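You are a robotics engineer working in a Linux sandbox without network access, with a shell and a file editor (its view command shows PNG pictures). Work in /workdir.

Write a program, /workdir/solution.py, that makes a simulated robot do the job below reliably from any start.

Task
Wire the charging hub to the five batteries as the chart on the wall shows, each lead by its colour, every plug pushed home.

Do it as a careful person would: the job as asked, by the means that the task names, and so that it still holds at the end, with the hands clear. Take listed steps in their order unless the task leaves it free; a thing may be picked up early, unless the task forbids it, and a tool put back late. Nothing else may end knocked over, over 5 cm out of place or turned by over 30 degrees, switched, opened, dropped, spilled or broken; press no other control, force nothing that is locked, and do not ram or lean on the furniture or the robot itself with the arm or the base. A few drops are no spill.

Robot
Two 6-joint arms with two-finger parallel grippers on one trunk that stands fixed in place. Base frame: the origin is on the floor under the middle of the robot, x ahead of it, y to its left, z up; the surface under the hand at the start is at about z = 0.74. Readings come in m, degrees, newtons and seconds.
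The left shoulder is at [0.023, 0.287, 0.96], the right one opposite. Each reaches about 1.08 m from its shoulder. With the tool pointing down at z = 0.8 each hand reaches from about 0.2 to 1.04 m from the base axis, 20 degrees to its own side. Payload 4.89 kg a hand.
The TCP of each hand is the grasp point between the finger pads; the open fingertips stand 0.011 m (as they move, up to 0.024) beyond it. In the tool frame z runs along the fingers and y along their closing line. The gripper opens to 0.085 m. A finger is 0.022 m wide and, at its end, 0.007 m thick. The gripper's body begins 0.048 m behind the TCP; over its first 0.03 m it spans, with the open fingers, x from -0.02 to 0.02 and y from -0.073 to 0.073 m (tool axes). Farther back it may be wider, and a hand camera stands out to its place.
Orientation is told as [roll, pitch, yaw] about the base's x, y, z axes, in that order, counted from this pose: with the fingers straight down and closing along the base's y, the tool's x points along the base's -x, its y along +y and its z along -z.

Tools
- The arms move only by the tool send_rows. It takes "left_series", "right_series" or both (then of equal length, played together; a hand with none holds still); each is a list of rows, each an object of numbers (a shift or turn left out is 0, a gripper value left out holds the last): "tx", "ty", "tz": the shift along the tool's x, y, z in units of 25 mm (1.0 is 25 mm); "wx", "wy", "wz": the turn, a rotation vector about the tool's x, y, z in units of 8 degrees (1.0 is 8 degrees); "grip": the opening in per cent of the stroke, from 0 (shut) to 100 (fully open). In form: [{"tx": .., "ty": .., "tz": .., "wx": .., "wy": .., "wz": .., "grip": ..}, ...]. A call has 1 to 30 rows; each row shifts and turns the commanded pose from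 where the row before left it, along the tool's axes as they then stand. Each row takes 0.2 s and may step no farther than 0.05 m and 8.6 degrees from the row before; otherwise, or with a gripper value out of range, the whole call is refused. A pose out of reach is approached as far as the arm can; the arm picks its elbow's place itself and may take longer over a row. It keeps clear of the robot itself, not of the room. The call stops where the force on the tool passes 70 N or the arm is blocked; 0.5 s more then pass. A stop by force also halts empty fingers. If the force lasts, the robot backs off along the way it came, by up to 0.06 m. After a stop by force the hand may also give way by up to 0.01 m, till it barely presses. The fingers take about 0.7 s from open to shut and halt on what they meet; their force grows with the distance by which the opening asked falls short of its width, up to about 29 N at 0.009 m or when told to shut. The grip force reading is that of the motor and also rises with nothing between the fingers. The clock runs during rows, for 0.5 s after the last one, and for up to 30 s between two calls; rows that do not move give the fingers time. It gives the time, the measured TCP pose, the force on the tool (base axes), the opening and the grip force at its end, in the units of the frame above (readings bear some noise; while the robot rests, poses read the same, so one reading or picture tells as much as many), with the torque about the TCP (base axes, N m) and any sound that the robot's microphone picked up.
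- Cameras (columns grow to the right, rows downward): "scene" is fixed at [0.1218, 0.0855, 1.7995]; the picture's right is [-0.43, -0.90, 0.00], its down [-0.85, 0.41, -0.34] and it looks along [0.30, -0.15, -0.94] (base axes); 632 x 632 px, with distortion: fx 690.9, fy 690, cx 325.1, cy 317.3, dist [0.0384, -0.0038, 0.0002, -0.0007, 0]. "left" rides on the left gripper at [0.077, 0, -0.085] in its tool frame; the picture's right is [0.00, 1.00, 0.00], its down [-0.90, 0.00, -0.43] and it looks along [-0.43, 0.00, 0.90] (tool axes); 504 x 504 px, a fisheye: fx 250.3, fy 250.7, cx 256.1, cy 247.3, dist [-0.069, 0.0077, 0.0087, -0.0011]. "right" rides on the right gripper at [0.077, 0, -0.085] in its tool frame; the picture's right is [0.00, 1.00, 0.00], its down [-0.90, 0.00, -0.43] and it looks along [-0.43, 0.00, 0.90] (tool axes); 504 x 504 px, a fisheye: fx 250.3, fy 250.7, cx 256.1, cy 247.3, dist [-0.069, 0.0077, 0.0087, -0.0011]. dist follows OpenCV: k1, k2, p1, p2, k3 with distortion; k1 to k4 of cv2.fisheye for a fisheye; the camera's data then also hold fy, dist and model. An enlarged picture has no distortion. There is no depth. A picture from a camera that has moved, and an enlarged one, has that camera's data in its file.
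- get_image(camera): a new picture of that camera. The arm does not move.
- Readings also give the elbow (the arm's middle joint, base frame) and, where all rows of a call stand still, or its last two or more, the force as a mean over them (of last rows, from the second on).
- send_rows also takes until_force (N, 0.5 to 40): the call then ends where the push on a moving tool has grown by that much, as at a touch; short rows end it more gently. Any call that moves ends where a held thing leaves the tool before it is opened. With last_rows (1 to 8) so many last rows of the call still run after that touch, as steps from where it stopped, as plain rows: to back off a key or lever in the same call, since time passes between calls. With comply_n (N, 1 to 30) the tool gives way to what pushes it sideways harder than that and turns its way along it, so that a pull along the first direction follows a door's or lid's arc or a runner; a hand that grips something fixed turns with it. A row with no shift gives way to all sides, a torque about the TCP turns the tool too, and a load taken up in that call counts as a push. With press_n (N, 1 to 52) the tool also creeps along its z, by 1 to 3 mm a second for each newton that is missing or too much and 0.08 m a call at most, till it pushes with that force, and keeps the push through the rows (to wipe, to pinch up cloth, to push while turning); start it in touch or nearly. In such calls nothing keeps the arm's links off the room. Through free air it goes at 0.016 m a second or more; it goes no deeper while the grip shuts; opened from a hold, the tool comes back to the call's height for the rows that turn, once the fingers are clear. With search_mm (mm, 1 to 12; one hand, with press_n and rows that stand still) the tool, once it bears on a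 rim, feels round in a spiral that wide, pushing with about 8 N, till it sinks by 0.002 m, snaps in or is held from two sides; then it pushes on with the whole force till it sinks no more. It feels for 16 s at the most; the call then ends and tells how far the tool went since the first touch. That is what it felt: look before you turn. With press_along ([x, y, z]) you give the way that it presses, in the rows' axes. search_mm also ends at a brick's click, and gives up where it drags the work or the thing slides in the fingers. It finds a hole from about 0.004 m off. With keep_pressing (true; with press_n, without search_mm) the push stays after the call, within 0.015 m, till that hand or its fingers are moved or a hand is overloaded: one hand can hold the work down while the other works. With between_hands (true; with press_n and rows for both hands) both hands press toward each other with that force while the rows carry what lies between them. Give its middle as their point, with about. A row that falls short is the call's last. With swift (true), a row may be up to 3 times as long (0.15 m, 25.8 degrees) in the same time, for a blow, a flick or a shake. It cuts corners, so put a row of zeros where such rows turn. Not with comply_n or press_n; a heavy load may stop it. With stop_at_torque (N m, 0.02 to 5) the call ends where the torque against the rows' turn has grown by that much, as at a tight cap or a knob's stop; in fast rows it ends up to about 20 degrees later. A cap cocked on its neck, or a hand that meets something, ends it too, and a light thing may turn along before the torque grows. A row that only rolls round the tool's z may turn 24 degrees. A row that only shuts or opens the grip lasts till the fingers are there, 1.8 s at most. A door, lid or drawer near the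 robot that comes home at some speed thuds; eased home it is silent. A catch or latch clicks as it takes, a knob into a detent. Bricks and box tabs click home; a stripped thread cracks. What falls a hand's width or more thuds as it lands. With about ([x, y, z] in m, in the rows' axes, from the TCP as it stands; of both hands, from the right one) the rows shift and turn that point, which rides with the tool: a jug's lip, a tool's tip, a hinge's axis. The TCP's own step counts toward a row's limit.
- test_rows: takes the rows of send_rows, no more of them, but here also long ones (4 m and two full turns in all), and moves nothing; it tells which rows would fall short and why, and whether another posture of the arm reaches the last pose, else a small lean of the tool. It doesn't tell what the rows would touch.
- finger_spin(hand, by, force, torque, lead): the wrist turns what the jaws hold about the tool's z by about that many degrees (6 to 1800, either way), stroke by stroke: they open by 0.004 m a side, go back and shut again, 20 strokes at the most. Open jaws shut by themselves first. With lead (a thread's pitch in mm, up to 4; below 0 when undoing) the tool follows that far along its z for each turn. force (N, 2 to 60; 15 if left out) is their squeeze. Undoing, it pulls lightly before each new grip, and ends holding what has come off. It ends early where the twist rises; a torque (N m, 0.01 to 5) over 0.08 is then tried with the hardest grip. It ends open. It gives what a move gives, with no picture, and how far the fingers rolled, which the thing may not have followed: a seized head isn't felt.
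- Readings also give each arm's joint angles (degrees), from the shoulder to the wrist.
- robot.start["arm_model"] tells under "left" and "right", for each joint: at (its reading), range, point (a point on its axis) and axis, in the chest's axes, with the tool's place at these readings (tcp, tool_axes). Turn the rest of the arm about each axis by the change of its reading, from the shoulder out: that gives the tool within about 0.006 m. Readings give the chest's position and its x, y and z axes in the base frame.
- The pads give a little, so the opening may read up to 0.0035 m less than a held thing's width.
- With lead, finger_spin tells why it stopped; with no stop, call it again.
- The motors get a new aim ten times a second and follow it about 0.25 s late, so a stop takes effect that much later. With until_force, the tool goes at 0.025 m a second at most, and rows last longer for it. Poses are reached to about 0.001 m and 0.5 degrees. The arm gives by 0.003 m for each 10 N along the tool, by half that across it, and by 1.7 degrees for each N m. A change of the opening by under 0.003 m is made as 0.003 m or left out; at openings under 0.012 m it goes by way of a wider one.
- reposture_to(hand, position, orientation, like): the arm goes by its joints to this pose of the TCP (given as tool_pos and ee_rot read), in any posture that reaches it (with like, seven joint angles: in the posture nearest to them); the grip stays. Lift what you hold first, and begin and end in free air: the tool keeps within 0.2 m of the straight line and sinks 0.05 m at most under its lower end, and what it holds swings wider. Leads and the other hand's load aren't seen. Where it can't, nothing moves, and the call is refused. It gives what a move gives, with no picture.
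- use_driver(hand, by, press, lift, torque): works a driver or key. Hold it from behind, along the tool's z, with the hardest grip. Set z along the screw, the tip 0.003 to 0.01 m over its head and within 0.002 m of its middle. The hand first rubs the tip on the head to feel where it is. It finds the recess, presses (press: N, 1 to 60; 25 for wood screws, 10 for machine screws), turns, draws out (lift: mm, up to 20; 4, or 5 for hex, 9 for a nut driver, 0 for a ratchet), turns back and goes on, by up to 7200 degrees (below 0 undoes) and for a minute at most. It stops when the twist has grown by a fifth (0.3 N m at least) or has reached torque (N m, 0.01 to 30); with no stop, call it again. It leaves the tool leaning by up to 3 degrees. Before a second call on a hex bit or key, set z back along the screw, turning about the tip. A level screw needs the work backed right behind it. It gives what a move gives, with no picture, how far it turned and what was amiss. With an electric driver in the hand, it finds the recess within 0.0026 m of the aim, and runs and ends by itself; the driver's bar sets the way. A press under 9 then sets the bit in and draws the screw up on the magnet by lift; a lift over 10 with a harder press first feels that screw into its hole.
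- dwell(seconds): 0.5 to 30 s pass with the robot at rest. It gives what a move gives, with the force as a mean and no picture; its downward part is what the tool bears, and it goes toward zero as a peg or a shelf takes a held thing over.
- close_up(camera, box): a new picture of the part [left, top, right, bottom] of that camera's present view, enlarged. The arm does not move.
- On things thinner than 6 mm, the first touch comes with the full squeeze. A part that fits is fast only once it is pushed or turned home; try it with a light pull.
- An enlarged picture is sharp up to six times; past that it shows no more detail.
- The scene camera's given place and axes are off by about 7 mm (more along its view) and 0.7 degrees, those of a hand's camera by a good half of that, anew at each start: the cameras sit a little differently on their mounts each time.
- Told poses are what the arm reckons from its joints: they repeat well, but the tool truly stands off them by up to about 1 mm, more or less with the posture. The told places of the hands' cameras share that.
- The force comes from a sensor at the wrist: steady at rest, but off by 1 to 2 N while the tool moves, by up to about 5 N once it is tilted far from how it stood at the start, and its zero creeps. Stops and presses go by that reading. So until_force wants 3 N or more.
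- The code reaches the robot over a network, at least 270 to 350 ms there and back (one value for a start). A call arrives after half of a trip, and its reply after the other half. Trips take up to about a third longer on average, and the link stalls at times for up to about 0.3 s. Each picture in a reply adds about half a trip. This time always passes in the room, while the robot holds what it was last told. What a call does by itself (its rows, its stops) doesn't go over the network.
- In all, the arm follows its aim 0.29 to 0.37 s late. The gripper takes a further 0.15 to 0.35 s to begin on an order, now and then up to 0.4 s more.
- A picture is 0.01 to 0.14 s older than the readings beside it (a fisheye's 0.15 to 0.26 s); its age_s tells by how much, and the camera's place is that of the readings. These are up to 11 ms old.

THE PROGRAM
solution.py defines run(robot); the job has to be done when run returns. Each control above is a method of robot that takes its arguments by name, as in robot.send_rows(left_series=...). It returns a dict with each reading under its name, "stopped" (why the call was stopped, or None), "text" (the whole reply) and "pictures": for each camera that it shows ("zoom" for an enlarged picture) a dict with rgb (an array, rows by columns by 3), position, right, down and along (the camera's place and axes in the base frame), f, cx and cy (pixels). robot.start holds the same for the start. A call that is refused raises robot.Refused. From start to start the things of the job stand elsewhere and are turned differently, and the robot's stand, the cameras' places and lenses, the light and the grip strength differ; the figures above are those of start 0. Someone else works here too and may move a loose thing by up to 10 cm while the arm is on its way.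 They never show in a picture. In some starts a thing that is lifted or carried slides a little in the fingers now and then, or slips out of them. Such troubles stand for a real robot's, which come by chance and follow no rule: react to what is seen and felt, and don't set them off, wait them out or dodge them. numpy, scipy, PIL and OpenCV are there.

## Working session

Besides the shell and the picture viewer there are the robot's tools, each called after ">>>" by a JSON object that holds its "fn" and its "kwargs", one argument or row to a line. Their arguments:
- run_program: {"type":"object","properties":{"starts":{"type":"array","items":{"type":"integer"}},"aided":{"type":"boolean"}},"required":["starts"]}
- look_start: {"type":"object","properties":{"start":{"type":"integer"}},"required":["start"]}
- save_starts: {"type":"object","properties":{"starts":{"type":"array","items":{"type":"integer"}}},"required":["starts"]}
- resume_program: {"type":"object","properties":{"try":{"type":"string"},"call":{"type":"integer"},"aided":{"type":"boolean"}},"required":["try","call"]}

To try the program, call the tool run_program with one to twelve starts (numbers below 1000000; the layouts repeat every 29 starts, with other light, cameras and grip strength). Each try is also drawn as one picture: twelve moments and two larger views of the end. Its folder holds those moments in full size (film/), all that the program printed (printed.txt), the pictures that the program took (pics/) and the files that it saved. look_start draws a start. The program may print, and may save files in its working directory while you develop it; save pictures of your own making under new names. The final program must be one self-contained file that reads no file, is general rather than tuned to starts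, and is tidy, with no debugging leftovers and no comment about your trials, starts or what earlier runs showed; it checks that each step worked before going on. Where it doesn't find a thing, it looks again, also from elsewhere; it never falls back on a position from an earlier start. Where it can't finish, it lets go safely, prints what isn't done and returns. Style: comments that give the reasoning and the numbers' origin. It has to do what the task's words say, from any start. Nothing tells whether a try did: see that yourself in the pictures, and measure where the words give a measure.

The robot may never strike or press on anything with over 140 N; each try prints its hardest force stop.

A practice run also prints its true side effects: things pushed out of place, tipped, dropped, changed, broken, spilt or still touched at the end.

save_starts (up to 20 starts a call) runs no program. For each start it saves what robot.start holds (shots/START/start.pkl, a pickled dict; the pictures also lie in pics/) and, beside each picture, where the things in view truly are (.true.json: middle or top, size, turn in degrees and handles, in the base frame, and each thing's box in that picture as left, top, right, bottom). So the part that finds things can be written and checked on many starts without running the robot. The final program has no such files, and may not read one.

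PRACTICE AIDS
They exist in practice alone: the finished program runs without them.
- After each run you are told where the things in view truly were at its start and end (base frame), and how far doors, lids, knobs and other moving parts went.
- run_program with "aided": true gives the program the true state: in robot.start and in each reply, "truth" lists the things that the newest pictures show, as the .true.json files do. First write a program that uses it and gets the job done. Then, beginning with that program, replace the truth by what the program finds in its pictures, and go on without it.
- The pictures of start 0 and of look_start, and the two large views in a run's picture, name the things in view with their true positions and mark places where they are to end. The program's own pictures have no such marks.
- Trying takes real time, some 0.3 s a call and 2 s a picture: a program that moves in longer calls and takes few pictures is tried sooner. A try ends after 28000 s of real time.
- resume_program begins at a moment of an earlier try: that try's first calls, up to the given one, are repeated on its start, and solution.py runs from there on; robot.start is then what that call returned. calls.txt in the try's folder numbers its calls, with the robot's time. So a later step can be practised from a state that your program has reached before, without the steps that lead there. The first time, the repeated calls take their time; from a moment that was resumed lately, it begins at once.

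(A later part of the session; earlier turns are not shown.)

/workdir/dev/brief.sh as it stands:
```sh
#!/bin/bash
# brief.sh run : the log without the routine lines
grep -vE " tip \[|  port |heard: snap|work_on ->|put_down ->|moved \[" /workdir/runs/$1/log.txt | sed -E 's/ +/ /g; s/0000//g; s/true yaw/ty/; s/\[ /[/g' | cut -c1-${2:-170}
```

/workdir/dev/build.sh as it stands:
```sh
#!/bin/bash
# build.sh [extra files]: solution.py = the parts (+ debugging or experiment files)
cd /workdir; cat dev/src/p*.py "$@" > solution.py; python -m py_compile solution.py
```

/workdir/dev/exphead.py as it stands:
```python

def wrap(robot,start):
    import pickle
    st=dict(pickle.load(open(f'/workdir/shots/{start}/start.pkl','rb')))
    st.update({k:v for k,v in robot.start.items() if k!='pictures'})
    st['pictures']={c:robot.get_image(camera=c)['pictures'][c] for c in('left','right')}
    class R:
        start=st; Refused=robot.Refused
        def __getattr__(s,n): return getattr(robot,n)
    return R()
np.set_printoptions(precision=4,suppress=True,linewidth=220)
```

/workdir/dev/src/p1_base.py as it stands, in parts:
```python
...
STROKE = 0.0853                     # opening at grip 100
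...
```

>>> {"fn": "resume_program", "kwargs": {
  "try": "023_start11",
  "call": 298,
  "aided": true
}}

```text
start 11: the program ran to its end; ended at 485 s after 4 calls; force stops 1, the hardest at 198 N; side effects: ch red lead b is still touched; ch yellow lead is still touched; picture: runs/026_start11/film.png
truly, at the start (base frame, m): red lead middle [0.431, -0.148, 0.742]; red wide plug middle [0.431, 0.126, 0.744], turned 0.0 degrees; red small plug middle [0.433, -0.422, 0.744], turned -180.0 degrees; blue lead middle [0.319, -0.063, 0.742]; blue wide plug middle [0.326, 0.212, 0.744], turned -2.0 degrees; blue small plug middle [0.312, -0.336, 0.744], turned 178.0 degrees; yellow lead middle [0.356, -0.13, 0.742]; yellow wide plug middle [0.351, 0.144, 0.744], turned 2.0 degrees; yellow small plug middle [0.35, -0.404, 0.744], turned 176.0 degrees; green lead middle [0.38, -0.196, 0.742]; green wide plug middle [0.395, 0.079, 0.744], turned -3.0 degrees; green small plug middle [0.365, -0.469, 0.744], turned 177.0 degrees; orange lead middle [0.236, -0.073, 0.742]; orange wide plug middle [0.214, 0.2, 0.744], turned 5.0 degrees; orange small plug middle [0.259, -0.346, 0.744], turned -175.0 degrees
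truly, at the end (base frame, m): red lead middle [0.363, -0.101, 0.746]; red wide plug middle [0.427, 0.121, 0.776], turned -90.0 degrees; red small plug middle [0.376, -0.371, 0.744], turned -178.0 degrees; blue lead middle [0.294, -0.042, 0.755]; blue wide plug middle [0.427, 0.083, 0.776], turned -90.0 degrees; blue small plug middle [0.425, -0.153, 0.776], turned -90.0 degrees; yellow lead middle [0.348, -0.164, 0.751]; yellow wide plug middle [0.426, 0.045, 0.777], turned -90.0 degrees; yellow small plug middle [0.425, -0.377, 0.775], turned -90.0 degrees; green lead middle [0.295, -0.082, 0.756]; green wide plug middle [0.427, 0.007, 0.776], turned -90.0 degrees; green small plug middle [0.425, -0.209, 0.776], turned -90.0 degrees; orange lead middle [0.301, -0.17, 0.757]; orange wide plug middle [0.427, -0.031, 0.776], turned -90.0 degrees; orange small plug middle [0.425, -0.321, 0.776], turned -90.0 degrees
t: 483.5
left_tool_pos: [0.3715, 0.1649, 0.9708]
left_ee_rot: [0.0, -0.2, -0.1]
left_contact_force: [-1.2, -1.4, -0.6]
left_mean force: [-1.08, -0.84, -0.57]
left_moment: [0.2, -0.19, 0.01]
left_gripper_width: 0.0228
left_grip_force: 0.0
left_joint angles: [20.0, -10.3, 0.0, 125.3, 115.1, 90.1, 19.9]
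left_elbow: [-0.0143, 0.4391, 1.3781]
right_tool_pos: [0.3715, -0.3495, 0.773]
right_ee_rot: [0.1, 0.1, -83.2]
right_contact_force: [0.3, 0.2, 0.0]
right_mean force: [0.92, 0.88, 6.4]
right_moment: [0.01, 0.07, 0.0]
right_gripper_width: 0.0015
right_grip_force: 31.3
right_joint angles: [-12.2, 7.0, 0.0, 152.5, 159.5, 89.8, 71.0]
right_elbow: [0.112, -0.424, 1.382]
right joints allow a turn about the tool's z of: [100.0, -240.0]
chest position: [0.0002, 0.0003, 0.9601]
chest axes: [[1.0, 0.0, -0.0001], [0.0, 1.0, -0.0003], [0.0001, 0.0003, 1.0]]
stops so far: 1, the hardest at 198 N
stopped i
```

```bash
cd /workdir && cat > dev/exp1.py <<'E'

def run(robot):
    for o in (0.0128,0.0):
        r=robot.send_rows(right_series=[{'grip':100*o/STROKE}]); print(r['t'],r['stopped'],r['right_gripper_width'],r['right_grip_force'],r['right_tool_pos'])
E
dev/build.sh dev/exphead.py dev/exp1.py
```

```text
(no output)
```

>>> {"fn": "resume_program", "kwargs": {
  "try": "023_start11",
  "call": 298
}}

```text
start 11: the program ran to its end; ended at 488 s after 2 calls; force stops 1, the hardest at 72 N; side effects: ch yellow lead is still touched; picture: runs/027_start11/film.png
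truly, at the start (base frame, m): red lead middle [0.431, -0.148, 0.742]; red wide plug middle [0.431, 0.126, 0.744], turned 0.0 degrees; red small plug middle [0.433, -0.422, 0.744], turned -180.0 degrees; blue lead middle [0.319, -0.063, 0.742]; blue wide plug middle [0.326, 0.212, 0.744], turned -2.0 degrees; blue small plug middle [0.312, -0.336, 0.744], turned 178.0 degrees; yellow lead middle [0.356, -0.13, 0.742]; yellow wide plug middle [0.351, 0.144, 0.744], turned 2.0 degrees; yellow small plug middle [0.35, -0.404, 0.744], turned 176.0 degrees; green lead middle [0.38, -0.196, 0.742]; green wide plug middle [0.395, 0.079, 0.744], turned -3.0 degrees; green small plug middle [0.365, -0.469, 0.744], turned 177.0 degrees; orange lead middle [0.236, -0.073, 0.742]; orange wide plug middle [0.214, 0.2, 0.744], turned 5.0 degrees; orange small plug middle [0.259, -0.346, 0.744], turned -175.0 degrees
truly, at the end (base frame, m): red lead middle [0.351, -0.085, 0.746]; red wide plug middle [0.427, 0.121, 0.776], turned -90.0 degrees; red small plug middle [0.405, -0.344, 0.746], turned -150.0 degrees; blue lead middle [0.294, -0.042, 0.755]; blue wide plug middle [0.427, 0.083, 0.776], turned -90.0 degrees; blue small plug middle [0.425, -0.153, 0.776], turned -90.0 degrees; yellow lead middle [0.347, -0.161, 0.75]; yellow wide plug middle [0.426, 0.045, 0.777], turned -90.0 degrees; yellow small plug middle [0.425, -0.377, 0.775], turned -91.0 degrees; green lead middle [0.295, -0.082, 0.756]; green wide plug middle [0.427, 0.007, 0.776], turned -90.0 degrees; green small plug middle [0.425, -0.209, 0.776], turned -90.0 degrees; orange lead middle [0.301, -0.17, 0.757]; orange wide plug middle [0.427, -0.031, 0.776], turned -90.0 degrees; orange small plug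 middle [0.425, -0.321, 0.776], turned -90.0 degrees
483.5 None 0.0148 5.8 [0.3711, -0.3504, 0.7678]
488.2 stopped in row 1 (right hand): the force on the tool passed its limit at 72 N (the readings are from after the stop); the commanded pose is now the measured one 0.0129 0.5 [0.3709, -0.3495, 0.768]
```

```bash
cd /workdir && dev/brief.sh 023_start7 200 | grep -vE "carry -> True|plug_in -> True|fit v" | sed -n 3,200p
```

```text
 32 34.0 survey v021 real 66 rW(-18,275,93) rS(-34,-272,-96) oW(-116,436,87) oS(-126,-113,-90) yW(-31,381,90) yS(-36,-168,-93) gW(-55,201,87) gS(-77,-347,-93) bW(-231,281,90) bS(-231,-269,-90) 
 32 34.0 work_on <green wide [386.3 201.1 745.9] a[87. 0. 0.]>
 35 40.6 loose v022_examine <green wide [386.9 204. 744.3] a[87.8 -0.1 -0.7]> 0.9000 err [-0.2 1.5 0.3] ty 88. tilt 90 (0.7400, 0.7490)
 38 46.6 touch_down -> 0.0011 left <[386.6 198. 763.9] [87.8 0. 0. ]>
 39 48.4 close -> 0.0170 29.5000 z 1.3000
 40 50.0 plug_in left <green wide [5.8 0. -20.9] a[-0. -0. -0.7]>
 53 72.1 survey v025 real 133 rW(-17,276,87) rS(-34,-272,-96) oW(-117,437,87) oS(-126,-113,-90) yW(-31,382,87) yS(-36,-168,-93) gS(-76,-319,-84) bW(-232,281,93) bS(-231,-269,-90) 
 53 72.1 work_on <green small [365.4 -319.4 745.9] a[-84. 0. -0.]>
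 56 78.6 loose v026_examine <green small [366.8 -320. 744.3] a[-85.6 0.1 -0.1]> 0.8800 err [-0.4 -1. 0.3] ty -86. tilt 90 (0.7400, 0.7490)
 59 84.6 touch_down -> 0.0001 right <[366.3 -314. 763.9] [-85.6 0. 0. ]>
 60 86.1 close -> 0.0127 29.8000 z 0.4000
 61 87.7 plug_in right <green small [5.7 -0. -20. ] a[0. 0. -0.2]>
 71 108.0 MOVE FAILED let_go right <[433.5 -59. 865. ] [-0. 0.9 -0.4]> <[424.6 -58.7 864.9] [-0. 0.4 -2. ]> [0.1 0.3 0. ]
 74 110.2 survey v029 real 205 rW(-17,275,87) rS(-34,-272,-96) oW(-116,436,87) oS(-126,-114,-96) yW(-31,381,90) yS(-35,-167,-90) bW(-232,281,90) bS(-230,-269,-90) 
 74 110.2 work_on <red wide [424.4 275.3 745.9] a[87. 0. 0.]>
 76 110.2 survey v031 real 210 rW(-17,275,87) rS(-34,-272,-96) oW(-117,436,87) oS(-126,-114,-93) yW(-31,381,90) yS(-35,-167,-90) bW(-232,281,90) bS(-230,-269,-90) 
 76 110.2 work_on <yellow small [406.3 -167.4 745.9] a[-90. 0. -0.]>
 78 110.2 survey v033 real 215 rW(-17,275,87) rS(-34,-272,-96) oW(-117,436,87) oS(-126,-114,-93) yW(-31,381,90) yS(-35,-167,-90) bW(-232,281,90) bS(-230,-269,-90) 
 78 110.2 work_on <red wide [424.5 275.2 745.9] a[87. 0. 0.]>
 78 110.2 move_aside <red wide [424.5 275.2 745.9] a[87. 0. 0.]>
 78 110.2 move_aside -> False
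 78 110.2 drag_out <red wide [424.5 275.2 745.9] a[87. 0. 0.]>
 81 117.8 loose v034_examine <red wide [425. 277.6 744.3] a[89.4 -0. 0. ]> 0.9000 err [1. 0.1 0.3] ty 89. tilt 90 (0.7400, 0.7490)
 84 124.2 touch_down -> 0.0001 left <[421.4 277.6 772.9] [0. 0. 0.]>
 87 132.3 drag_out -> True
 90 134.1 survey v036 real 252 rW(-38,275,93) rS(-34,-272,-96) oW(-117,436,90) oS(-126,-114,-93) yW(-33,379,78) yS(-35,-167,-90) bW(-232,281,93) bS(-230,-269,-90) 
 90 134.1 work_on <yellow small [406.2 -167.5 745.9] a[-90. 0. -0.]>
 90 134.1 move_aside <yellow small [406.2 -167.5 745.9] a[-90. 0. -0.]>
 90 134.1 move_aside -> False
 90 134.1 drag_out <yellow small [406.2 -167.5 745.9] a[-90. 0. -0.]>
 93 138.2 loose v037_examine <yellow small [406.6 -167.7 744.3] a[-90.6 -0.1 0.5]> 0.8900 err [-1.4 0.3 0.2] ty -90. tilt 90 (0.7400, 0.7490)
 96 144.4 touch_down -> -0.0001 right <[410.6 -167.7 772.9] [0. 0. 0.]>
 99 154.2 drag_out -> True
 102 156.0 survey v039 real 290 rW(-37,275,90) rS(-34,-272,-96) oW(-117,436,90) oS(-126,-114,-93) yW(-33,379,78) yS(-64,-167,-93) bW(-231,281,90) bS(-231,-269,-90) 
 102 156.0 work_on <yellow wide [408.4 379.2 745.9] a[78. 0. 0.]>
 105 162.5 loose v040_examine <yellow wide [408.4 381.7 744.3] a[79.5 -0.1 -1.1]> 0.8900 err [-0.7 1.2 0.3] ty 80. tilt 90 (0.7400, 0.7490)
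 108 168.6 touch_down -> -0. left <[407.3 375.8 763.9] [79.5 0. 0. ]>
 109 170.1 close -> 0.0170 29.1000 z 0.2000
 110 171.7 plug_in left <yellow wide [6.1 0. -19.8] a[-0. -0.1 -1.1]>
 123 193.4 survey v043 real 355 rW(-38,276,93) rS(-34,-272,-96) oW(-117,436,90) oS(-127,-114,-93) yS(-62,-172,-108) bW(-232,281,90) bS(-230,-269,-90) 
 123 193.4 work_on <red wide [403.4 275.7 745.9] a[93. 0. 0.]>
 125 193.4 survey v045 real 360 rW(-37,276,93) rS(-34,-272,-96) oW(-116,436,87) oS(-127,-114,-93) yS(-62,-172,-108) bW(-231,281,90) bS(-230,-269,-90) 
 125 193.4 work_on <red wide [403.8 275.5 745.9] a[93. 0. 0.]>
 125 193.4 move_aside <red wide [403.8 275.5 745.9] a[93. 0. 0.]>
 128 203.0 loose v046_examine <red wide [404.4 277.4 744.4] a[91.3 0. -0.5]> 0.6900 err [-0.6 -0.1 0.4] ty 91. tilt 90 (0.7400, 0.7490)
 131 211.4 touch_down -> -0.0001 left <[401. 280.6 768.2] [136.3 0. -20. ]>
 132 213.1 close -> 0.0205 29.6000 z 7.8000
 [call 133 t 214.6] STOPPED stopped in row 3 (left hand): the held thing left the tool; the commanded pose is now the measured one
 133 214.6 MOVE FAILED lift left <[396.3 271. 844.2] [136.4 0. -19.9]> <[396.7 270.8 864.9] [136.4 -0.1 -19.9]> [-0.6 -0.1 -0.6]
 133 214.6 put_down left <red wide [3.6 0. -27.8] a[-0. -0. 19.4]> <red wide [404.4 277.4 744.4] a[91.3 0. -0.5]>
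 135 217.7 move_aside -> True
 138 222.8 survey v048 real 399 rW(-37,270,114) rS(-34,-272,-96) oW(-117,436,90) oS(-126,-114,-93) yS(-62,-172,-108) bW(-232,281,93) bS(-231,-269,-93) 
 138 222.8 work_on <red wide [404.4 269.7 745.9] a[114. 0. 0.]>
 140 222.8 survey v050 real 404 rW(-37,270,114) rS(-34,-272,-96) oW(-116,436,87) oS(-126,-114,-93) yS(-62,-172,-108) bW(-231,281,90) bS(-230,-269,-90) 
 140 222.8 work_on <orange wide [324.9 435.9 745.9] a[87. 0. 0.]>
 143 230.2 loose v051_examine <orange wide [324.4 438.1 744.3] a[89. 0. 0.7]> 0.9000 err [-0.6 0.6 0.3] ty 89. tilt 90 (0.7400, 0.7490)
 146 236.5 touch_down -> -0.0004 left <[326.4 432. 765.6] [89. 5.5 0. ]>
 147 238.1 close -> 0.0177 30.1000 z 1.3000
 148 239.7 plug_in left <orange wide [6.3 -0. -21. ] a[0.1 -2.6 0.8]>
 158 260.4 MOVE FAILED let_go left <[431.6 116.2 865.8] [-0.2 3.9 -0.2]> <[423.4 116.7 864.9] [-0.4 4. -1.9]> [0.7 1.1 -0.1]
 161 262.8 survey v054 real 491 rW(-38,269,117) rS(-34,-272,-96) oS(-130,-102,-60) yS(-59,-179,-78) bW(-232,281,90) bS(-230,-269,-90) 
 161 262.8 work_on <orange small [311.5 -102.2 745.9] a[-60. 0. -0.]>
 164 268.0 loose v055_examine <orange small [312.6 -103.5 746. ] a[-60.7 -89.7 -0. ]> 0.8900 err [-1.3 -0.7 0. ] ty -113. tilt 90 (0.7400, 0.7530)
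 167 272.5 survey v057 real 507 rW(-37,269,114) rS(-34,-272,-93) oS(-130,-102,-60) yS(-59,-179,-78) bW(-231,281,90) bS(-231,-269,-93) 
 167 272.5 work_on <red small [407.3 -272.2 745.9] a[-93. 0. -0.]>
 169 272.5 survey v059 real 511 rW(-37,269,117) rS(-34,-272,-93) oS(-130,-102,-60) yS(-59,-179,-78) bW(-231,281,90) bS(-230,-269,-90) 
 169 272.5 work_on <red small [407.3 -272.1 745.9] a[-93. 0. -0.]>
 169 272.5 move_aside <red small [407.3 -272.1 745.9] a[-93. 0. -0.]>
 172 280.2 loose v060_examine <red small [408.8 -272.4 744.3] a[-95. 0.1 0.1]> 0.8800 err [0. -0.4 0.3] ty -95. tilt 90 (0.7400, 0.7490)
 175 286.2 touch_down -> -0.0001 right <[408.8 -272.4 765.9] [-95. 0. 0.]>
 176 287.8 close -> 0.0133 30.1000 z 1.9000
 177 289.4 put_down right <red small [0.6 0. -21.5] a[-0. 0.1 -0. ]> <red small [408.8 -272.4 744.3] a[-95. 0.1 0.1]>
 182 298.7 move_aside -> True
 185 302.7 survey v062 real 557 rW(-36,267,99) rS(-86,-275,-96) oS(-130,-102,-60) yS(-59,-180,-78) bW(-232,281,90) bS(-230,-269,-90) 
 185 302.7 work_on <yellow small [382. -179.6 745.9] a[-78. 0. -0.]>
 188 308.2 loose v063_examine <yellow small [383.6 -179.6 744.3] a[-77.5 0.4 -0.6]> 0.8700 err [-0.8 -0.7 0.3] ty -78. tilt 90 (0.7400, 0.7490)
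 191 312.5 survey v065 real 571 rW(-36,267,99) rS(-86,-275,-96) oS(-130,-102,-60) yS(-59,-179,-78) bW(-232,281,90) bS(-230,-268,-90) 
 191 312.5 work_on <yellow small [381.8 -179.2 745.9] a[-78. 0. -0.]>
 191 312.5 move_aside <yellow small [381.8 -179.2 745.9] a[-78. 0. -0.]>
 194 318.2 loose v066_examine <yellow small [383.2 -179.2 744.3] a[-77.4 0.1 -0.3]> 0.7500 err [-1.2 -0.2 0.3] ty -78. tilt 90 (0.7400, 0.7490)
 198 326.9 touch_down -> 0.0006 right <[382.2 -174.6 768.2] [-77.4 0. 20. ]>
 199 328.7 close -> 0.0133 29.4000 z 4.8000
 200 330.3 put_down right <yellow small [-3.5 -0. -24.7] a[0. 0.2 -20.3]> <yellow small [383.2 -179.2 744.3] a[-77.4 0.1 -0.3]>
 206 347.4 move_aside -> True
 209 351.5 survey v068 real 656 rW(-35,257,87) rS(-96,-265,-69) oS(-129,-103,-57) yS(-130,-234,-111) bW(-231,281,90) bS(-230,-269,-90) 
 209 351.5 work_on <red wide [406. 257.3 745.9] a[87. 0. 0.]>
 209 351.5 move_aside <red wide [406. 257.3 745.9] a[87. 0. 0.]>
 209 351.5 move_aside -> False
 209 351.5 drag_out <red wide [406. 257.3 745.9] a[87. 0. 0.]>
 212 355.8 loose v069_examine <red wide [407.3 259.8 744.4] a[88.3 -0. 0.1]> 0.9000 err [1.2 0.3 0.4] ty 88. tilt 90 (0.7400, 0.7490)
 215 362.1 touch_down -> -0. left <[411.3 259.8 772.9] [0. 0. 0.]>
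 218 371.9 drag_out -> True
 221 373.6 survey v071 real 696 rW(-65,259,93) rS(-96,-267,-66) oS(-129,-103,-57) yS(-130,-234,-111) bW(-232,281,90) bS(-230,-269,-90) 
 221 373.6 work_on <orange small [312.4 -102.7 745.9] a[-57. 0. -0.]>
 221 373.6 move_aside <orange small [312.4 -102.7 745.9] a[-57. 0. -0.]>
 221 373.6 move_aside -> False
 221 373.6 drag_out <orange small [312.4 -102.7 745.9] a[-57. 0. -0.]>
 221 373.6 drag_out -> False
 221 373.6 tow <orange small [312.4 -102.7 745.9] a[-57. 0. -0.]>
 228 387.0 touch_down -> -0.0001 left <[233.5 25.4 763.9] [-65. 0. 0.]>
 229 388.6 close -> 0.0028 30. z -0.1000
 233 398.3 tow -> True
 236 401.5 survey v074 real 771 rW(-66,256,72) rS(-102,-255,-66) oS(-167,-19,-57) yS(-129,-235,-111) bW(-232,281,93) bS(-230,-269,-90) 
 236 401.5 work_on <orange small [274.2 -18.9 745.9] a[-57. 0. -0.]>
 239 406.5 loose v075_examine <orange small [275. -20.3 747.6] a[-58.9 -89.1 -6.7]> 0.8800 err [-1. -0.6 0.8] ty -147. tilt 91 (0.7400, 0.7540)
 242 411.0 survey v077 real 785 rW(-66,256,69) rS(-102,-254,-66) oS(-167,-19,-57) yS(-130,-235,-111) bW(-232,281,90) bS(-230,-269,-90) 
 242 411.0 work_on <red small [339.3 -254.5 745.9] a[-66. 0. -0.]>
 245 416.4 loose v078_examine <red small [340.7 -254.6 744.3] a[-67.2 0.1 -0.5]> 0.8800 err [-1.1 0.3 0.3] ty -67. tilt 90 (0.7400, 0.7490)
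 248 422.6 touch_down -> 0.0001 right <[338.4 -249. 763.9] [-67.2 0. 0. ]>
 249 424.2 close -> 0.0133 29.5000 z 0.3000
 250 425.8 plug_in right <red small [5.4 0. -19.9] a[-0. 0. -0.6]>
 260 444.6 MOVE FAILED let_go right <[432.3 -115. 865. ] [-0.5 0.6 0.2]> <[423.9 -115.2 864.9] [0. 0.6 -1.5]> [-0.6 -0.6 -0.5]
 263 446.7 survey v081 real 865 rW(-69,252,60) oS(-166,-20,-57) yS(-140,-236,-75) bW(-232,281,90) bS(-231,-269,-93) 
 263 446.7 work_on <yellow small [301.1 -235.9 745.9] a[-75. 0. -0.]>
 266 452.3 loose v082_examine <yellow small [301.9 -236.5 744.3] a[-75.4 -0.1 -1.9]> 0.8800 err [-0.6 -0.6 -0.6] ty -75. tilt 87 (0.7400, 0.7510)
 269 458.4 touch_down -> 0.0001 right <[300.4 -230.7 763.9] [-75.4 0. 0. ]>
 270 460.0 close -> 0.0127 29.4000 z 0.5000
 271 461.8 plug_in right <yellow small [5. 0. -20.1] a[-0. -0.1 -2. ]>
 282 488.5 MOVE FAILED let_go right <[432. -227.5 866.4] [0.4 0.7 1.9]> <[423.6 -227.3 864.9] [0.4 0.6 0.2]> [0. -0.6 0.4]
 285 490.2 survey v085 real 974 rW(-68,248,75) oS(-166,-20,-54) bW(-232,281,90) bS(-230,-269,-90) 
 285 490.2 work_on <red wide [373.7 247.8 745.9] a[75. 0. 0.]>
 288 495.5 loose v086_examine <red wide [374.6 250.4 744.3] a[74.6 0.1 -1. ]> 0.9000 err [0.4 0.9 0.3] ty 75. tilt 90 (0.7400, 0.7490)
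 291 501.5 touch_down -> -0.0002 left <[373. 244.6 763.9] [74.6 0. 0. ]>
 292 503.1 close -> 0.0170 29.8000 z 0.5000
 293 504.7 plug_in left <red wide [6. -0. -20.1] a[0. 0.2 -0.8]>
 307 532.2 survey v089 real 1089 oS(-136,3,-33) bW(-232,281,90) bS(-231,-269,-93) 
 307 532.2 work_on <orange small [305.7 2.6 745.9] a[-33. 0. -0.]>
 307 532.2 move_aside <orange small [305.7 2.6 745.9] a[-33. 0. -0.]>
 311 539.0 loose v090_examine <orange small [308.2 3.8 752.2] a[-28.1 -77.2 -26.9]> 0.8000 err [0.6 0.7 7.1] ty -79. tilt 90 (0.7400, 0.7530)
 314 547.0 touch_down -> 0.0008 left <[308.2 3.8 765.9] [-3.1 0. 0. ]>
 315 548.8 close -> 0.0087 30.2000 z 2.8000
 316 550.4 put_down left <orange small [-0.2 0. -14.5] a[-0.1 -77.3 -27. ]> <orange small [308.2 3.8 752.2] a[-28.1 -77.2 -26.9]>
 323 570.3 move_aside -> True
 326 574.7 survey v092 real 1229 oS(-95,-316,-84) bW(-232,281,90) bS(-230,-269,-90) 
 326 574.7 work_on <orange small [346.2 -316.3 745.9] a[-84. 0. -0.]>
 329 580.2 loose v093_examine <orange small [346.9 -316.2 746.6] a[-86.6 -89.1 -2.1]> 0.8800 err [-0.3 -0.2 0.6] ty -93. tilt 90 (0.7400, 0.7530)
 332 585.6 survey v095 real 1247 oS(-95,-316,-87) bW(-232,281,90) bS(-230,-269,-90) 
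 332 585.6 work_on <orange small [346. -316.2 745.9] a[-87. 0. -0.]>
 332 585.6 move_aside <orange small [346. -316.2 745.9] a[-87. 0. -0.]>
 335 591.2 loose v096_examine <orange small [347.2 -316.2 745.9] a[-86.7 -89.9 0. ]> 0.8800 err [0. -0.2 -0.1] ty -93. tilt 90 (0.7400, 0.7530)
 338 597.4 touch_down -> -0.0006 right <[347.2 -316.2 765.9] [-86.7 0. 0. ]>
 339 599.0 close -> 0.0093 29.7000 z 1.4000
 340 600.5 put_down right <orange small [-0. -0. -19.4] a[0. 89.9 0.1]> <orange small [347.2 -316.2 745.9] a[-86.7 -89.9 0. ]>
 341 600.5 NO REACH right <[341.3 -320.3 743. ] [82.2 0. 179.9]> (row 4, 5, 6, 7, 8, 9, 10, 11 (row 4: the arm would meet the robot's body; short by 0.001 m and 17.0 degrees; another posture of the ar
 341 600.5 carry -> False <[341.3 -320.3 743. ] [82.2 0. 179.9]>
 342 600.5 NO REACH right <[356.3 -320.3 743. ] [84.1 0. 179.9]> (row 4, 5, 6, 7, 8, 9, 10, 11 (row 4: the arm would meet the robot's body; short by 0.001 m and 17.0 degrees; another posture of the ar
 342 600.5 carry -> False <[356.3 -320.3 743. ] [84.1 0. 179.9]>
 343 600.5 NO REACH right <[341.3 -335.3 743. ] [82.4 0. 179.9]> (row 4, 5, 6, 7, 8, 9, 10, 11 (row 4: the arm would meet the robot's body; short by 0.003 m and 19.0 degrees; another posture of the ar
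 343 600.5 carry -> False <[341.3 -335.3 743. ] [82.4 0. 179.9]>
 344 600.5 NO REACH right <[356.3 -335.3 743. ] [84.3 0. 179.9]> (row 4, 5, 6, 7, 8, 9, 10, 11 (row 4: the arm would meet the robot's body; short by 0.003 m and 19.0 degrees; another posture of the ar
 344 600.5 carry -> False <[356.3 -335.3 743. ] [84.3 0. 179.9]>
 345 600.5 NO REACH right <[326.3 -290.3 743. ] [79.6 0. 179.9]> (row 4, 5, 6, 7, 8, 9, 10, 11 (row 4: the arm would meet the robot's body; short by 0.001 m and 14.0 degrees; another posture of the ar
 345 600.5 carry -> False <[326.3 -290.3 743. ] [79.6 0. 179.9]>
 346 600.5 NO REACH right <[326.3 -320.3 743. ] [80.3 0. 179.9]> (row 4, 5, 6, 7, 8, 9, 10, 11 (row 4: the arm would meet the robot's body; short by 0.002 m and 18.0 degrees; another posture of the ar
 346 600.5 carry -> False <[326.3 -320.3 743. ] [80.3 0. 179.9]>
 347 600.5 NO REACH right <[326.3 -305.3 743. ] [79.9 0. 179.9]> (row 4, 5, 6, 7, 8, 9, 10, 11 (row 4: the arm would meet the robot's body; short by 0.001 m and 16.0 degrees; another posture of the ar
 347 600.5 carry -> False <[326.3 -305.3 743. ] [79.9 0. 179.9]>
 348 600.5 NO REACH right <[315.2 -321.2 743.5] [78.4 -12. 179.9]> (row 4, 5, 6, 7, 8, 9, 10, 11 (row 4: the arm would meet the robot's body; short by 0.002 m and 14.0 degrees; another posture of the 
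 348 600.5 carry -> False <[315.2 -321.2 743.5] [78.4 -12. 179.9]>
 349 600.5 NO REACH right <[347.2 -316.3 744.6] [93.3 0. 179.9]> (row 4, 5, 6, 7, 8, 9, 10, 11 (row 4: the arm would meet the robot's body; short by 0.001 m and 21.0 degrees; another posture of the ar
 349 600.5 carry -> False <[347.2 -316.3 744.6] [93.3 0. 179.9]>
 [call 350 t 605.2] ['heard: thud']
 351 606.6 move_aside -> True
 354 610.3 survey v098 real 1318 oS(-93,-317,-78) bW(-232,281,90) bS(-230,-269,-90) 
 354 610.3 work_on <blue wide [209.7 280.8 745.9] a[90. 0. 0.]>
 357 616.2 loose v099_examine <blue small [209.8 281.9 745. ] a[90.3 -1.5 -11.2]> 0.8900 err [-1.2 547. 1.3] ty -90. tilt 90 (0.7400, 0.7490)
 360 623.5 NO REACH right <[212.3 276.1 765.8] [90.3 7.2 0. ]> (row 5, 6, 7 (row 5: the arm would meet the other arm; short by 0.054 m and 9.0 degrees; no clear posture reaches the last pose from here
 363 628.7 NO REACH right <[214.6 276.1 767. ] [90.3 13. 0. ]> (row 5, 6, 7 (row 5: the arm would meet the other arm; short by 0.044 m and 7.0 degrees; no clear posture reaches the last pose from here
 366 634.0 NO REACH right <[212.9 273.4 767.9] [90.3 8. 14. ]> (row 5, 6, 7 (row 5: the arm would meet the other arm; short by 0.037 m and 6.0 degrees; another posture of the arm reaches the last pose
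 369 639.3 NO REACH right <[213. 270. 768.3] [90.3 8. 27. ]> (row 5, 6, 7 (row 5: the arm would meet the other arm; short by 0.017 m and 3.0 degrees; another posture of the arm reaches the last pose))
 372 643.9 loose v100_examine <blue wide [209.6 282.9 744.3] a[90.2 0.3 -0.2]> 0.8900 err [-0.4 1.4 0.3] ty 90. tilt 90 (0.7400, 0.7490)
 376 651.6 touch_down -> -0.0005 left <[213. 269.9 768.6] [90.2 8. 27. ]>
 377 653.2 close -> 0.0177 29.9000 z 4.5000
 378 654.8 plug_in left <blue wide [0.8 0. -27.8] a[-0. -3.9 -27.1]>
 391 677.0 survey v103 real 1453 oS(-93,-317,-78) bS(-227,-221,-96) 
 391 677.0 work_on <blue small [214.1 -221.2 745.9] a[-96. 0. -0.]>
 394 682.7 loose v104_examine <blue small [213.4 -221.8 744.3] a[-98.1 -0.7 1. ]> 0.8600 err [-0.3 -0.8 0.3] ty -98. tilt 90 (0.7400, 0.7490)
 397 688.5 touch_down -> -0.0002 right <[219.4 -216.6 767. ] [-98.1 -13. 0. ]>
 398 690.3 close -> 0.0136 29.6000 z 3.
 399 691.9 plug_in right <blue small [5.8 0.1 -23.2] a[-0.2 6.1 0.9]>
 414 718.2 survey v107 real 1548 oS(-93,-316,-78) 
 414 718.2 work_on <orange small [347.8 -316.1 745.9] a[-78. 0. -0.]>
 417 723.6 loose v108_examine <orange small [348.7 -317.3 744.3] a[-79.6 0.1 -0.5]> 0.8800 err [-0.7 -0.4 0.3] ty -80. tilt 90 (0.7400, 0.7490)
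 420 729.7 touch_down -> 0.0003 right <[347.6 -311.4 763.9] [-79.6 0. 0. ]>
 421 731.3 close -> 0.0133 29.5000 z 0.8000
 422 732.8 plug_in right <orange small [5.5 0. -20.4] a[-0. -0.1 -0.8]>
 432 751.9 inspect
 444 756.3 inspect -> False
 444 756.3 plug_in_again <blue small [422.8 -4. 774.2] a[1.3 -0.7 2.4]>
 450 775.0 touch_down -> -0.0002 right <[416.8 -4.1 793.7] [1.3 0. 0. ]>
 451 776.6 close -> 0.0133 29.3000 z 29.7000
 452 778.8 plug_in right <blue small [5.4 -0. -19.4] a[0. -0.3 2.5]>
 462 795.8 MOVE FAILED let_go right <[433.9 -3.9 865.9] [-0.1 1.1 -3.2]> <[425.2 -3.6 864.9] [-0.1 1.4 -4.5]> [0.1 -0.2 -0.6]
 462 795.8 plug_in_again -> None
 462 795.8 inspect
 474 800.6 inspect -> True
```

```bash
cd /workdir && sed -n '/def tip_over/,/^    def [a-z_]*(self, plug):$/p' dev/src_013/p4_job.py | head -50; grep -l "tip_over" runs/*/log.txt; grep -h -A6 "tip_over <" runs/01[1-3]*/log.txt | sed -E 's/ +/ /g' | cut -c1-170 | head -60; sed -n '/^ *6[1-9] /p;/^ *7[01] /p' runs/023_start7/log.txt | sed -E 's/ +/ /g' | cut -c1-170
```

```text
    def tip_over(self, arm, plug, heading):
        """Lay a plug flat that stands on its side between the fingers.

        A fingertip sweeps across, just higher than a flat plug.  A twisted cord
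        turns the plug back, so each time it is tipped the other way.
        """
        self.tippings[plug.colour] += 1
        opening, side = 0.02, (-1) ** self.tippings[plug.colour]
        arm.open(opening)
        pose = standing_on(self.bench + BODY_THICKNESS + 0.0012, arm.command.point(0.02 * Z),
                           (heading, 0, 0), opening)
        end = pose.shifted(side * 0.026 * turned(heading)[:, 1])
        if self.clearance(end, opening) > 0.002:
            arm.move(pose, end, step=0.006)

    def drag_out(self, plug):
runs/013_start23/log.txt
runs/013_start8/log.txt
 61 87.7 plug_in right <green small [ 5.7 -0. -20. ] a[ 0. 0. -0.2]>
 63 92.4 carry -> True <[401.8 -60. 795. ] [ 0. -0. 0.2]>
 64 92.4 fit v027_measure_hold <green small [406.5 -61.4 775. ] a[-0.3 -0.4 0.6]> 0.7400 moved [-1.7 -1.2 -0.2] err [-1.5 -0.4 -1. ] true yaw -1.0000 tilt 90 (0.7710, 0.7
 64 92.4 port [ 0. -0.14 0.26]
 65 94.4 True tip [-5.4 -0.1 -0.1] [-0.2 0.3 -0.7] F [-0.5 0.1 -0.2] 0.0133
 66 95.6 True tip [-3.3 0.5 -0.2] [-0.2 0.3 -0.6] F [-0.3 0.1 -0.2] 0.0133
 67 98.5 12 False tip [3.4 0.2 0.5] [-0.1 0.4 -0.8] F [-1. 0.3 0.1] 0.0133
 68 102.3 31 False tip [ 7.7 0.4 -0.7] [-0. 0.4 -2. ] F [-28.8 -1. 6. ] 0.0127
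 69 103.5 True tip [ 7.7 0.4 -0.8] [-0. 0.4 -2. ] F [-28.6 -0.8 5.7] 0.0127
 71 108.0 MOVE FAILED let_go right <[433.5 -59. 865. ] [-0. 0.9 -0.4]> <[424.6 -58.7 864.9] [-0. 0.4 -2. ]> [0.1 0.3 0. ]
 71 108.0 plug_in -> True
 71 108.0 work_on -> None
```

```bash
cd /workdir && for r in runs/012_start0 runs/013_start3 runs/023_start1; do echo $r; grep -A1 -E " 31 False" $r/log.txt | grep -v "^--" | sed -E 's/ +/ /g' | cut -c1-120 | head -8; done
```

```text
runs/012_start0
 110 163.2 31 False tip [10.5 -0.1 -1.1] [-0.4 0.2 -1.3] F [-27.8 1.1 3.1] 0.0167
 111 164.4 True tip [10.5 -0.1 -1.1] [-0.4 0.2 -1.3] F [-2. 0.1 0.2] 0.0167
 202 310.4 31 False tip [ 6.8 0.4 -1.1] [ 0.2 1.3 -0.6] F [-26.2 1.1 5.5] 0.0127
 203 311.6 True tip [ 6.7 0.4 -1.1] [ 0.1 1.3 -0.5] F [ 2.8 -0.6 -0.8] 0.0127
 310 478.0 31 False tip [ 7. 0.2 -0.4] [-0.4 3.6 -0.2] F [-27. 0.5 2.7] 0.0132
 311 479.1 True tip [ 7. 0.3 -0.3] [-0.4 3.5 -0.1] F [ 0.8 -0.7 -0.5] 0.0132
 331 512.7 31 False tip [10.8 0.2 -1.4] [-0.4 -0.3 -2. ] F [-24.6 -0.2 5.3] 0.0167
 332 513.8 True tip [10.8 0.1 -1.4] [-0.3 -0.3 -1.7] F [2.9 0.2 0.5] 0.0167
runs/013_start3
 49 64.3 31 False tip [10.4 0.1 -0.9] [-0.8 -0.2 -1.1] F [-28.3 1.5 8.2] 0.0173
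 50 65.4 True tip [10.3 0.2 -0.9] [-0.8 -0.1 -1.1] F [-0.2 0.4 1.1] 0.0173
 79 116.0 31 False tip [11.2 -0. -1. ] [-0.7 -0.1 -1.6] F [-28.9 1.2 6.7] 0.0169
 80 117.1 True tip [11.1 -0. -1. ] [-0.7 -0.1 -1.5] F [-0.9 -0.4 0.2] 0.0169
 100 150.9 31 False tip [10.2 0. -1. ] [-0.5 0.1 -1.1] F [-29.5 0. 7.6] 0.0173
 101 152.1 True tip [10.1 0.1 -0.9] [-0.3 0.2 -0.9] F [2.7 1. 0.2] 0.0173
 122 187.7 31 False tip [ 7.8 -0.1 -1.3] [-1. -5.4 25.7] F [-1.6 0.7 0.7] 0.0133
 124 190.8 plug_in -> True
runs/023_start1
 47 67.2 31 False tip [10.7 -0.1 -1.4] [-0.5 0.6 -2.9] F [-28.6 4.1 7.7] 0.0167
 48 68.3 True tip [10.7 -0. -1.5] [-0.5 0.4 -2.9] F [-29.1 3.7 6.7] 0.0167
 82 131.7 31 False tip [ 7.6 0.6 -1.2] [ 0.1 1.4 -1.4] F [-2. 0.1 -1.1] 0.0127
 84 135.3 plug_in -> True
 102 168.1 31 False tip [ 6.7 0.2 -0.5] [ 0.4 1.7 -0.8] F [-2.7 -1.4 0.3] 0.0127
 104 171.3 plug_in -> True
 122 204.1 31 False tip [10.4 -0.1 -0.8] [-0.6 0.6 -2.7] F [-25.7 2.7 8. ] 0.0167
 123 205.3 True tip [10.4 -0.1 -0.8] [-0.6 0.6 -2.7] F [-25.9 2.8 7.4] 0.0167
```

```bash
cd /workdir && sed -n '/def follow/,/def steps/p' dev/src_013/p1_base.py; sed -n '/def relax/,/def open/p' dev/src_013/p1_base.py; sed -n '/def push_home/,/def plug_in_again/p' dev/src_013/p4_job.py | head -40; grep -rhoE "stopped in row [0-9]+[^\"']{0,400}" runs/0*/printed.txt | sed -E 's/[0-9]+(\.[0-9]+)?/N/g' | sort | uniq -c | sort -rn | head -12
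```

```text
    def follow(self, reply, poses):
        """Take in the reply to rows that led through the poses; true if it got there."""
        start, goal = self.command, poses[-1]
        self.read(reply, poses[len(poses) // 2].angles[0])
        miss = self.pose.position - goal.position
        arrived = (np.linalg.norm(miss) < 0.008
                   and max(abs(self.pose.angles - goal.angles)) < 3 and not reply["stopped"])
        if reply["stopped"] and "lies on the row's line" in reply["stopped"]:
            nearest = min([start, *poses], key=lambda pose: pose.gap(self.pose))
            line = unit(goal.position - start.position)
            self.command = nearest.shifted(line * (line @ (self.pose.position - nearest.position)))
        elif arrived and np.linalg.norm(self.force) > 3:
            self.command = goal
        elif arrived and goal.gap(self.pose) < 0.003:
            # Half of a small miss is the arm's scatter, half an error of this bookkeeping.
            self.command = Pose(goal.position + miss / 2, (goal.angles + self.pose.angles) / 2)
        else:       # stopped, or out of reach: the robot counts on from where the tool is
            self.command = self.pose
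        return arrived

    def steps(self, path, step=0.045, swing=7.0):
    def relax(self):
        """Stop pressing on whatever the tool touches."""
        if np.linalg.norm(self.force) > TOUCH:
            self.move(self.pose)

    def open(self, opening):
    def push_home(arm, kind, ahead, depth):
        """Push the plug in; true if it is fast, else it is drawn out again.

        Only if a light push gets the blade into the port follows a firm one,
        just over the 30 N that a plug may need.  A plug that snaps is home; if
        none is heard, it must be deep enough and stand a light pull.
        """
        arm.shift((kind.blade + 0.006 - depth()) * ahead, step=0.0012, until_force=12)
        if depth() > 0.001 and not arm.heard_snap:
            arm.shift(0.016 * ahead, step=0.0012, until_force=31)
        snapped = arm.heard_snap
        arm.relax()
        if snapped:
            return True
        deep = depth() > kind.blade - 0.0015
        pull = {"step": 0.0015, "until_force": 6} if deep else {}
        return not arm.shift(-(depth() + 0.006) * ahead, **pull) and deep and arm.holds

    def plug_in_again(self, plug):
     14 stopped in row N (left hand): the force on the tool changed by as much as was asked; the commanded pose now lies on the row
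     10 stopped in row N (right hand): the held thing left the tool; the commanded pose is now the measured one
      5 stopped in row N (left hand): the held thing left the tool; the commanded pose is now the measured one
      4 stopped in row N (right hand): the force on the tool passed its limit at N N (the readings are from after the stop); the commanded pose is now the measured one
      3 stopped in row N (right hand): the force on the tool passed its limit at N N (the readings are from after the stop); the commanded pose is 
      3 stopped in row N (right hand): the force on the tool changed by as much as was asked; the commanded pose now lies on the row
      2 stopped in row N (right hand)
      1 stopped in row N (right hand): the force on the tool passed its limit at N N (the readings are from after the stop); the commanded pose is now the measured one []
      1 stopped in row N (right hand): the force on the tool passed its limit at N N (the readings are from after the stop); the commanded pose is now the measured one [(
      1 stopped in row N (right hand): the force on the tool passed its limit at N N (the readings are from after the stop); the commanded pose is now the measured one N N [N, -N, N]
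      1 stopped in row N (right hand): the force on the tool passed its limit at N N (the readings are from after the stop); the commanded pose is
      1 stopped in row N (right hand): it sank and bears again, or is held from two sides; the commanded pose is now the measured one []
```

```bash
cd /workdir && sed -n '/def follow/,/def steps/p;/def relax/,/def open/p' runs/013_start3/solution.py; sed -n '/def push_home/,/def plug_in_again/p' runs/013_start3/solution.py | head -30;  grep -rhoE "the commanded pose now lies on the row.{0,200}" runs/0*/printed.txt | sed -E 's/[0-9]+(\.[0-9]+)?/N/g' | cut -c1-200| sort | uniq -c | sort -rn | head -5
```

```text
    def follow(self, reply, poses):
        """Take in the reply to rows that led through the poses; true if it got there."""
        start, goal = self.command, poses[-1]
        self.read(reply, poses[len(poses) // 2].angles[0])
        miss = self.pose.position - goal.position
        arrived = (np.linalg.norm(miss) < 0.008
                   and max(abs(self.pose.angles - goal.angles)) < 3 and not reply["stopped"])
        if reply["stopped"] and "is now the measured" in reply["stopped"]:
            self.command = self.pose
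        elif reply["stopped"]:      # it stays on its line, as far as the tool has got
            nearest = min([start, *poses], key=lambda pose: pose.gap(self.pose))
            line = unit(goal.position - start.position)
            self.command = nearest.shifted(line * (line @ (self.pose.position - nearest.position)))
        elif arrived and np.linalg.norm(self.force) < 3:
            # Stops leave small errors in this bookkeeping; a free arm shows them.
            self.command = Pose(goal.position + miss / 2, (goal.angles + self.pose.angles) / 2)
        else:
            self.command = goal
        return arrived

    def steps(self, path, step=0.045, swing=7.0):
    def relax(self):
        """Stop pressing on whatever the tool touches."""
        if np.linalg.norm(self.force) > TOUCH:
            self.move(self.pose)

    def open(self, opening):
    def push_home(arm, kind, ahead, depth):
        """Push the plug in; true if it is fast, else it is drawn out again.

        Only if a light push gets the blade into the port follows a firm one,
        just over the 30 N that a plug may need.  A plug that snaps is home; if
        none is heard, it must be deep enough and stand a light pull.
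        """
        arm.shift((kind.blade + 0.006 - depth()) * ahead, step=0.0012, until_force=12)
        if depth() > 0.001 and not arm.heard_snap:
            arm.shift(0.016 * ahead, step=0.0012, until_force=31)
        snapped = arm.heard_snap
        arm.relax()
        if snapped:
            return True
        deep = depth() > kind.blade - 0.0015
        pull = {"step": 0.0015, "until_force": 6} if deep else {}
        return not arm.shift(-(depth() + 0.006) * ahead, **pull) and deep and arm.holds

    def plug_in_again(self, plug):
     15 the commanded pose now lies on the row's line, as far along as the tool got []
      1 the commanded pose now lies on the row's line, as far along as the tool got"] ['stopped', 'text', 't', 'chest position', 'chest axes', 'stopped in row N (right hand)', 'pictures']
      1 the commanded pose now lies on the row's line, as far along as the tool got
```

```bash
cd /workdir && awk '$1==399,$1==414' runs/023_start7/log.txt | sed -E 's/ +/ /g' | cut -c1-190; awk '$1==432,$1==474' runs/023_start7/log.txt | sed -E 's/ +/ /g' | cut -c1-190 | grep -v "fit v"; grep -c "heard: snap" runs/023_start7/log.txt
```

```text
 399 691.9 plug_in right <blue small [ 5.8 0.1 -23.2] a[-0.2 6.1 0.9]>
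 402 698.2 carry -> True <[402.2 -1.6 798.1] [ 0.2 -6.1 -0.9]>
 403 698.2 fit v105_measure_hold <blue small [405.3 -4. 774.7] a[ 0.1 4.9 -0.3]> 0.7400 moved [-1.6 -0.8 -0.4] err [-0.7 -1. -1.3] true yaw 0.0000 tilt 89 (0.7700, 0.7810)
 403 698.2 port [0. 0.17 0.25]
 404 700.1 True tip [-5.9 0.6 0.5] [ 0.4 -11. -0.6] F [-0.4 0. 0. ] 0.0136
 405 701.3 True tip [-3.9 0.1 -0.7] [ 0.4 -11.1 -0.7] F [-0.8 0.1 0.2] 0.0136
 406 704.4 12 False tip [ 2.6 -0.3 -0.4] [ 0.5 -10.9 -0.9] F [-1.9 1.1 -0.3] 0.0136
 407 708.2 31 False tip [ 8.6 -0.2 -1.5] [ 0.5 -10.9 -1.9] F [-25.4 -1.8 4. ] 0.0136
 408 709.4 True tip [ 8.7 -0.2 -1.5] [ 0.5 -10.9 -1.9] F [-25.7 -1.8 3.7] 0.0136
 409 712.1 6 False tip [ 8.8 -0.2 -1.4] [ 0.4 -10.7 -0.6] F [ 0.3 0.7 -2.5] 0.0136
 411 715.8 plug_in -> True
 411 715.8 work_on -> None
 414 718.2 survey v107 real 1548 oS(-93,-316,-78) 
 432 751.9 plug_in -> True
 432 751.9 work_on -> None
 432 751.9 inspect
 444 756.3 inspect -> False
 444 756.3 plug_in_again <blue small [422.8 -4. 774.2] a[ 1.3 -0.7 2.4]>
 450 775.0 touch_down -> -0.0002 right <[416.8 -4.1 793.7] [1.3 0. 0. ]>
 451 776.6 close -> 0.0133 29.3000 z 29.7000
 452 778.8 plug_in right <blue small [ 5.4 -0. -19.4] a[ 0. -0.3 2.5]>
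 454 781.3 carry -> True <[403.1 -4.1 794.3] [ 0. 0.3 -2.5]>
 455 781.3 port [ 0. -0.11 0.38]
 456 783.2 True tip [-6.4 0.1 -0.1] [ 0.1 1.1 -2.9] F [ 0. -0.1 0. ] 0.0133
 457 784.4 True tip [-3.1 -0.1 -0.6] [ 0.1 1.1 -2.9] F [-0.4 -0.1 -0.3] 0.0133
 458 787.2 12 False tip [3.1 0. 0.1] [-0.3 1.3 -3.3] F [-1.7 0. -0.7] 0.0133
 [call 459 t 791.0] ['heard: snap']
 459 791.0 31 False tip [ 7.7 0.3 -1. ] [-0.1 1.4 -4.5] F [-28.6 0.9 4. ] 0.0127
 460 792.2 True tip [ 7.7 0.3 -1.2] [-0.1 1.4 -4.4] F [-28.4 1. 4.6] 0.0127
 462 795.8 MOVE FAILED let_go right <[433.9 -3.9 865.9] [-0.1 1.1 -3.2]> <[425.2 -3.6 864.9] [-0.1 1.4 -4.5]> [ 0.1 -0.2 -0.6]
 462 795.8 plug_in -> True
 462 795.8 plug_in_again -> None
 462 795.8 inspect
10
```

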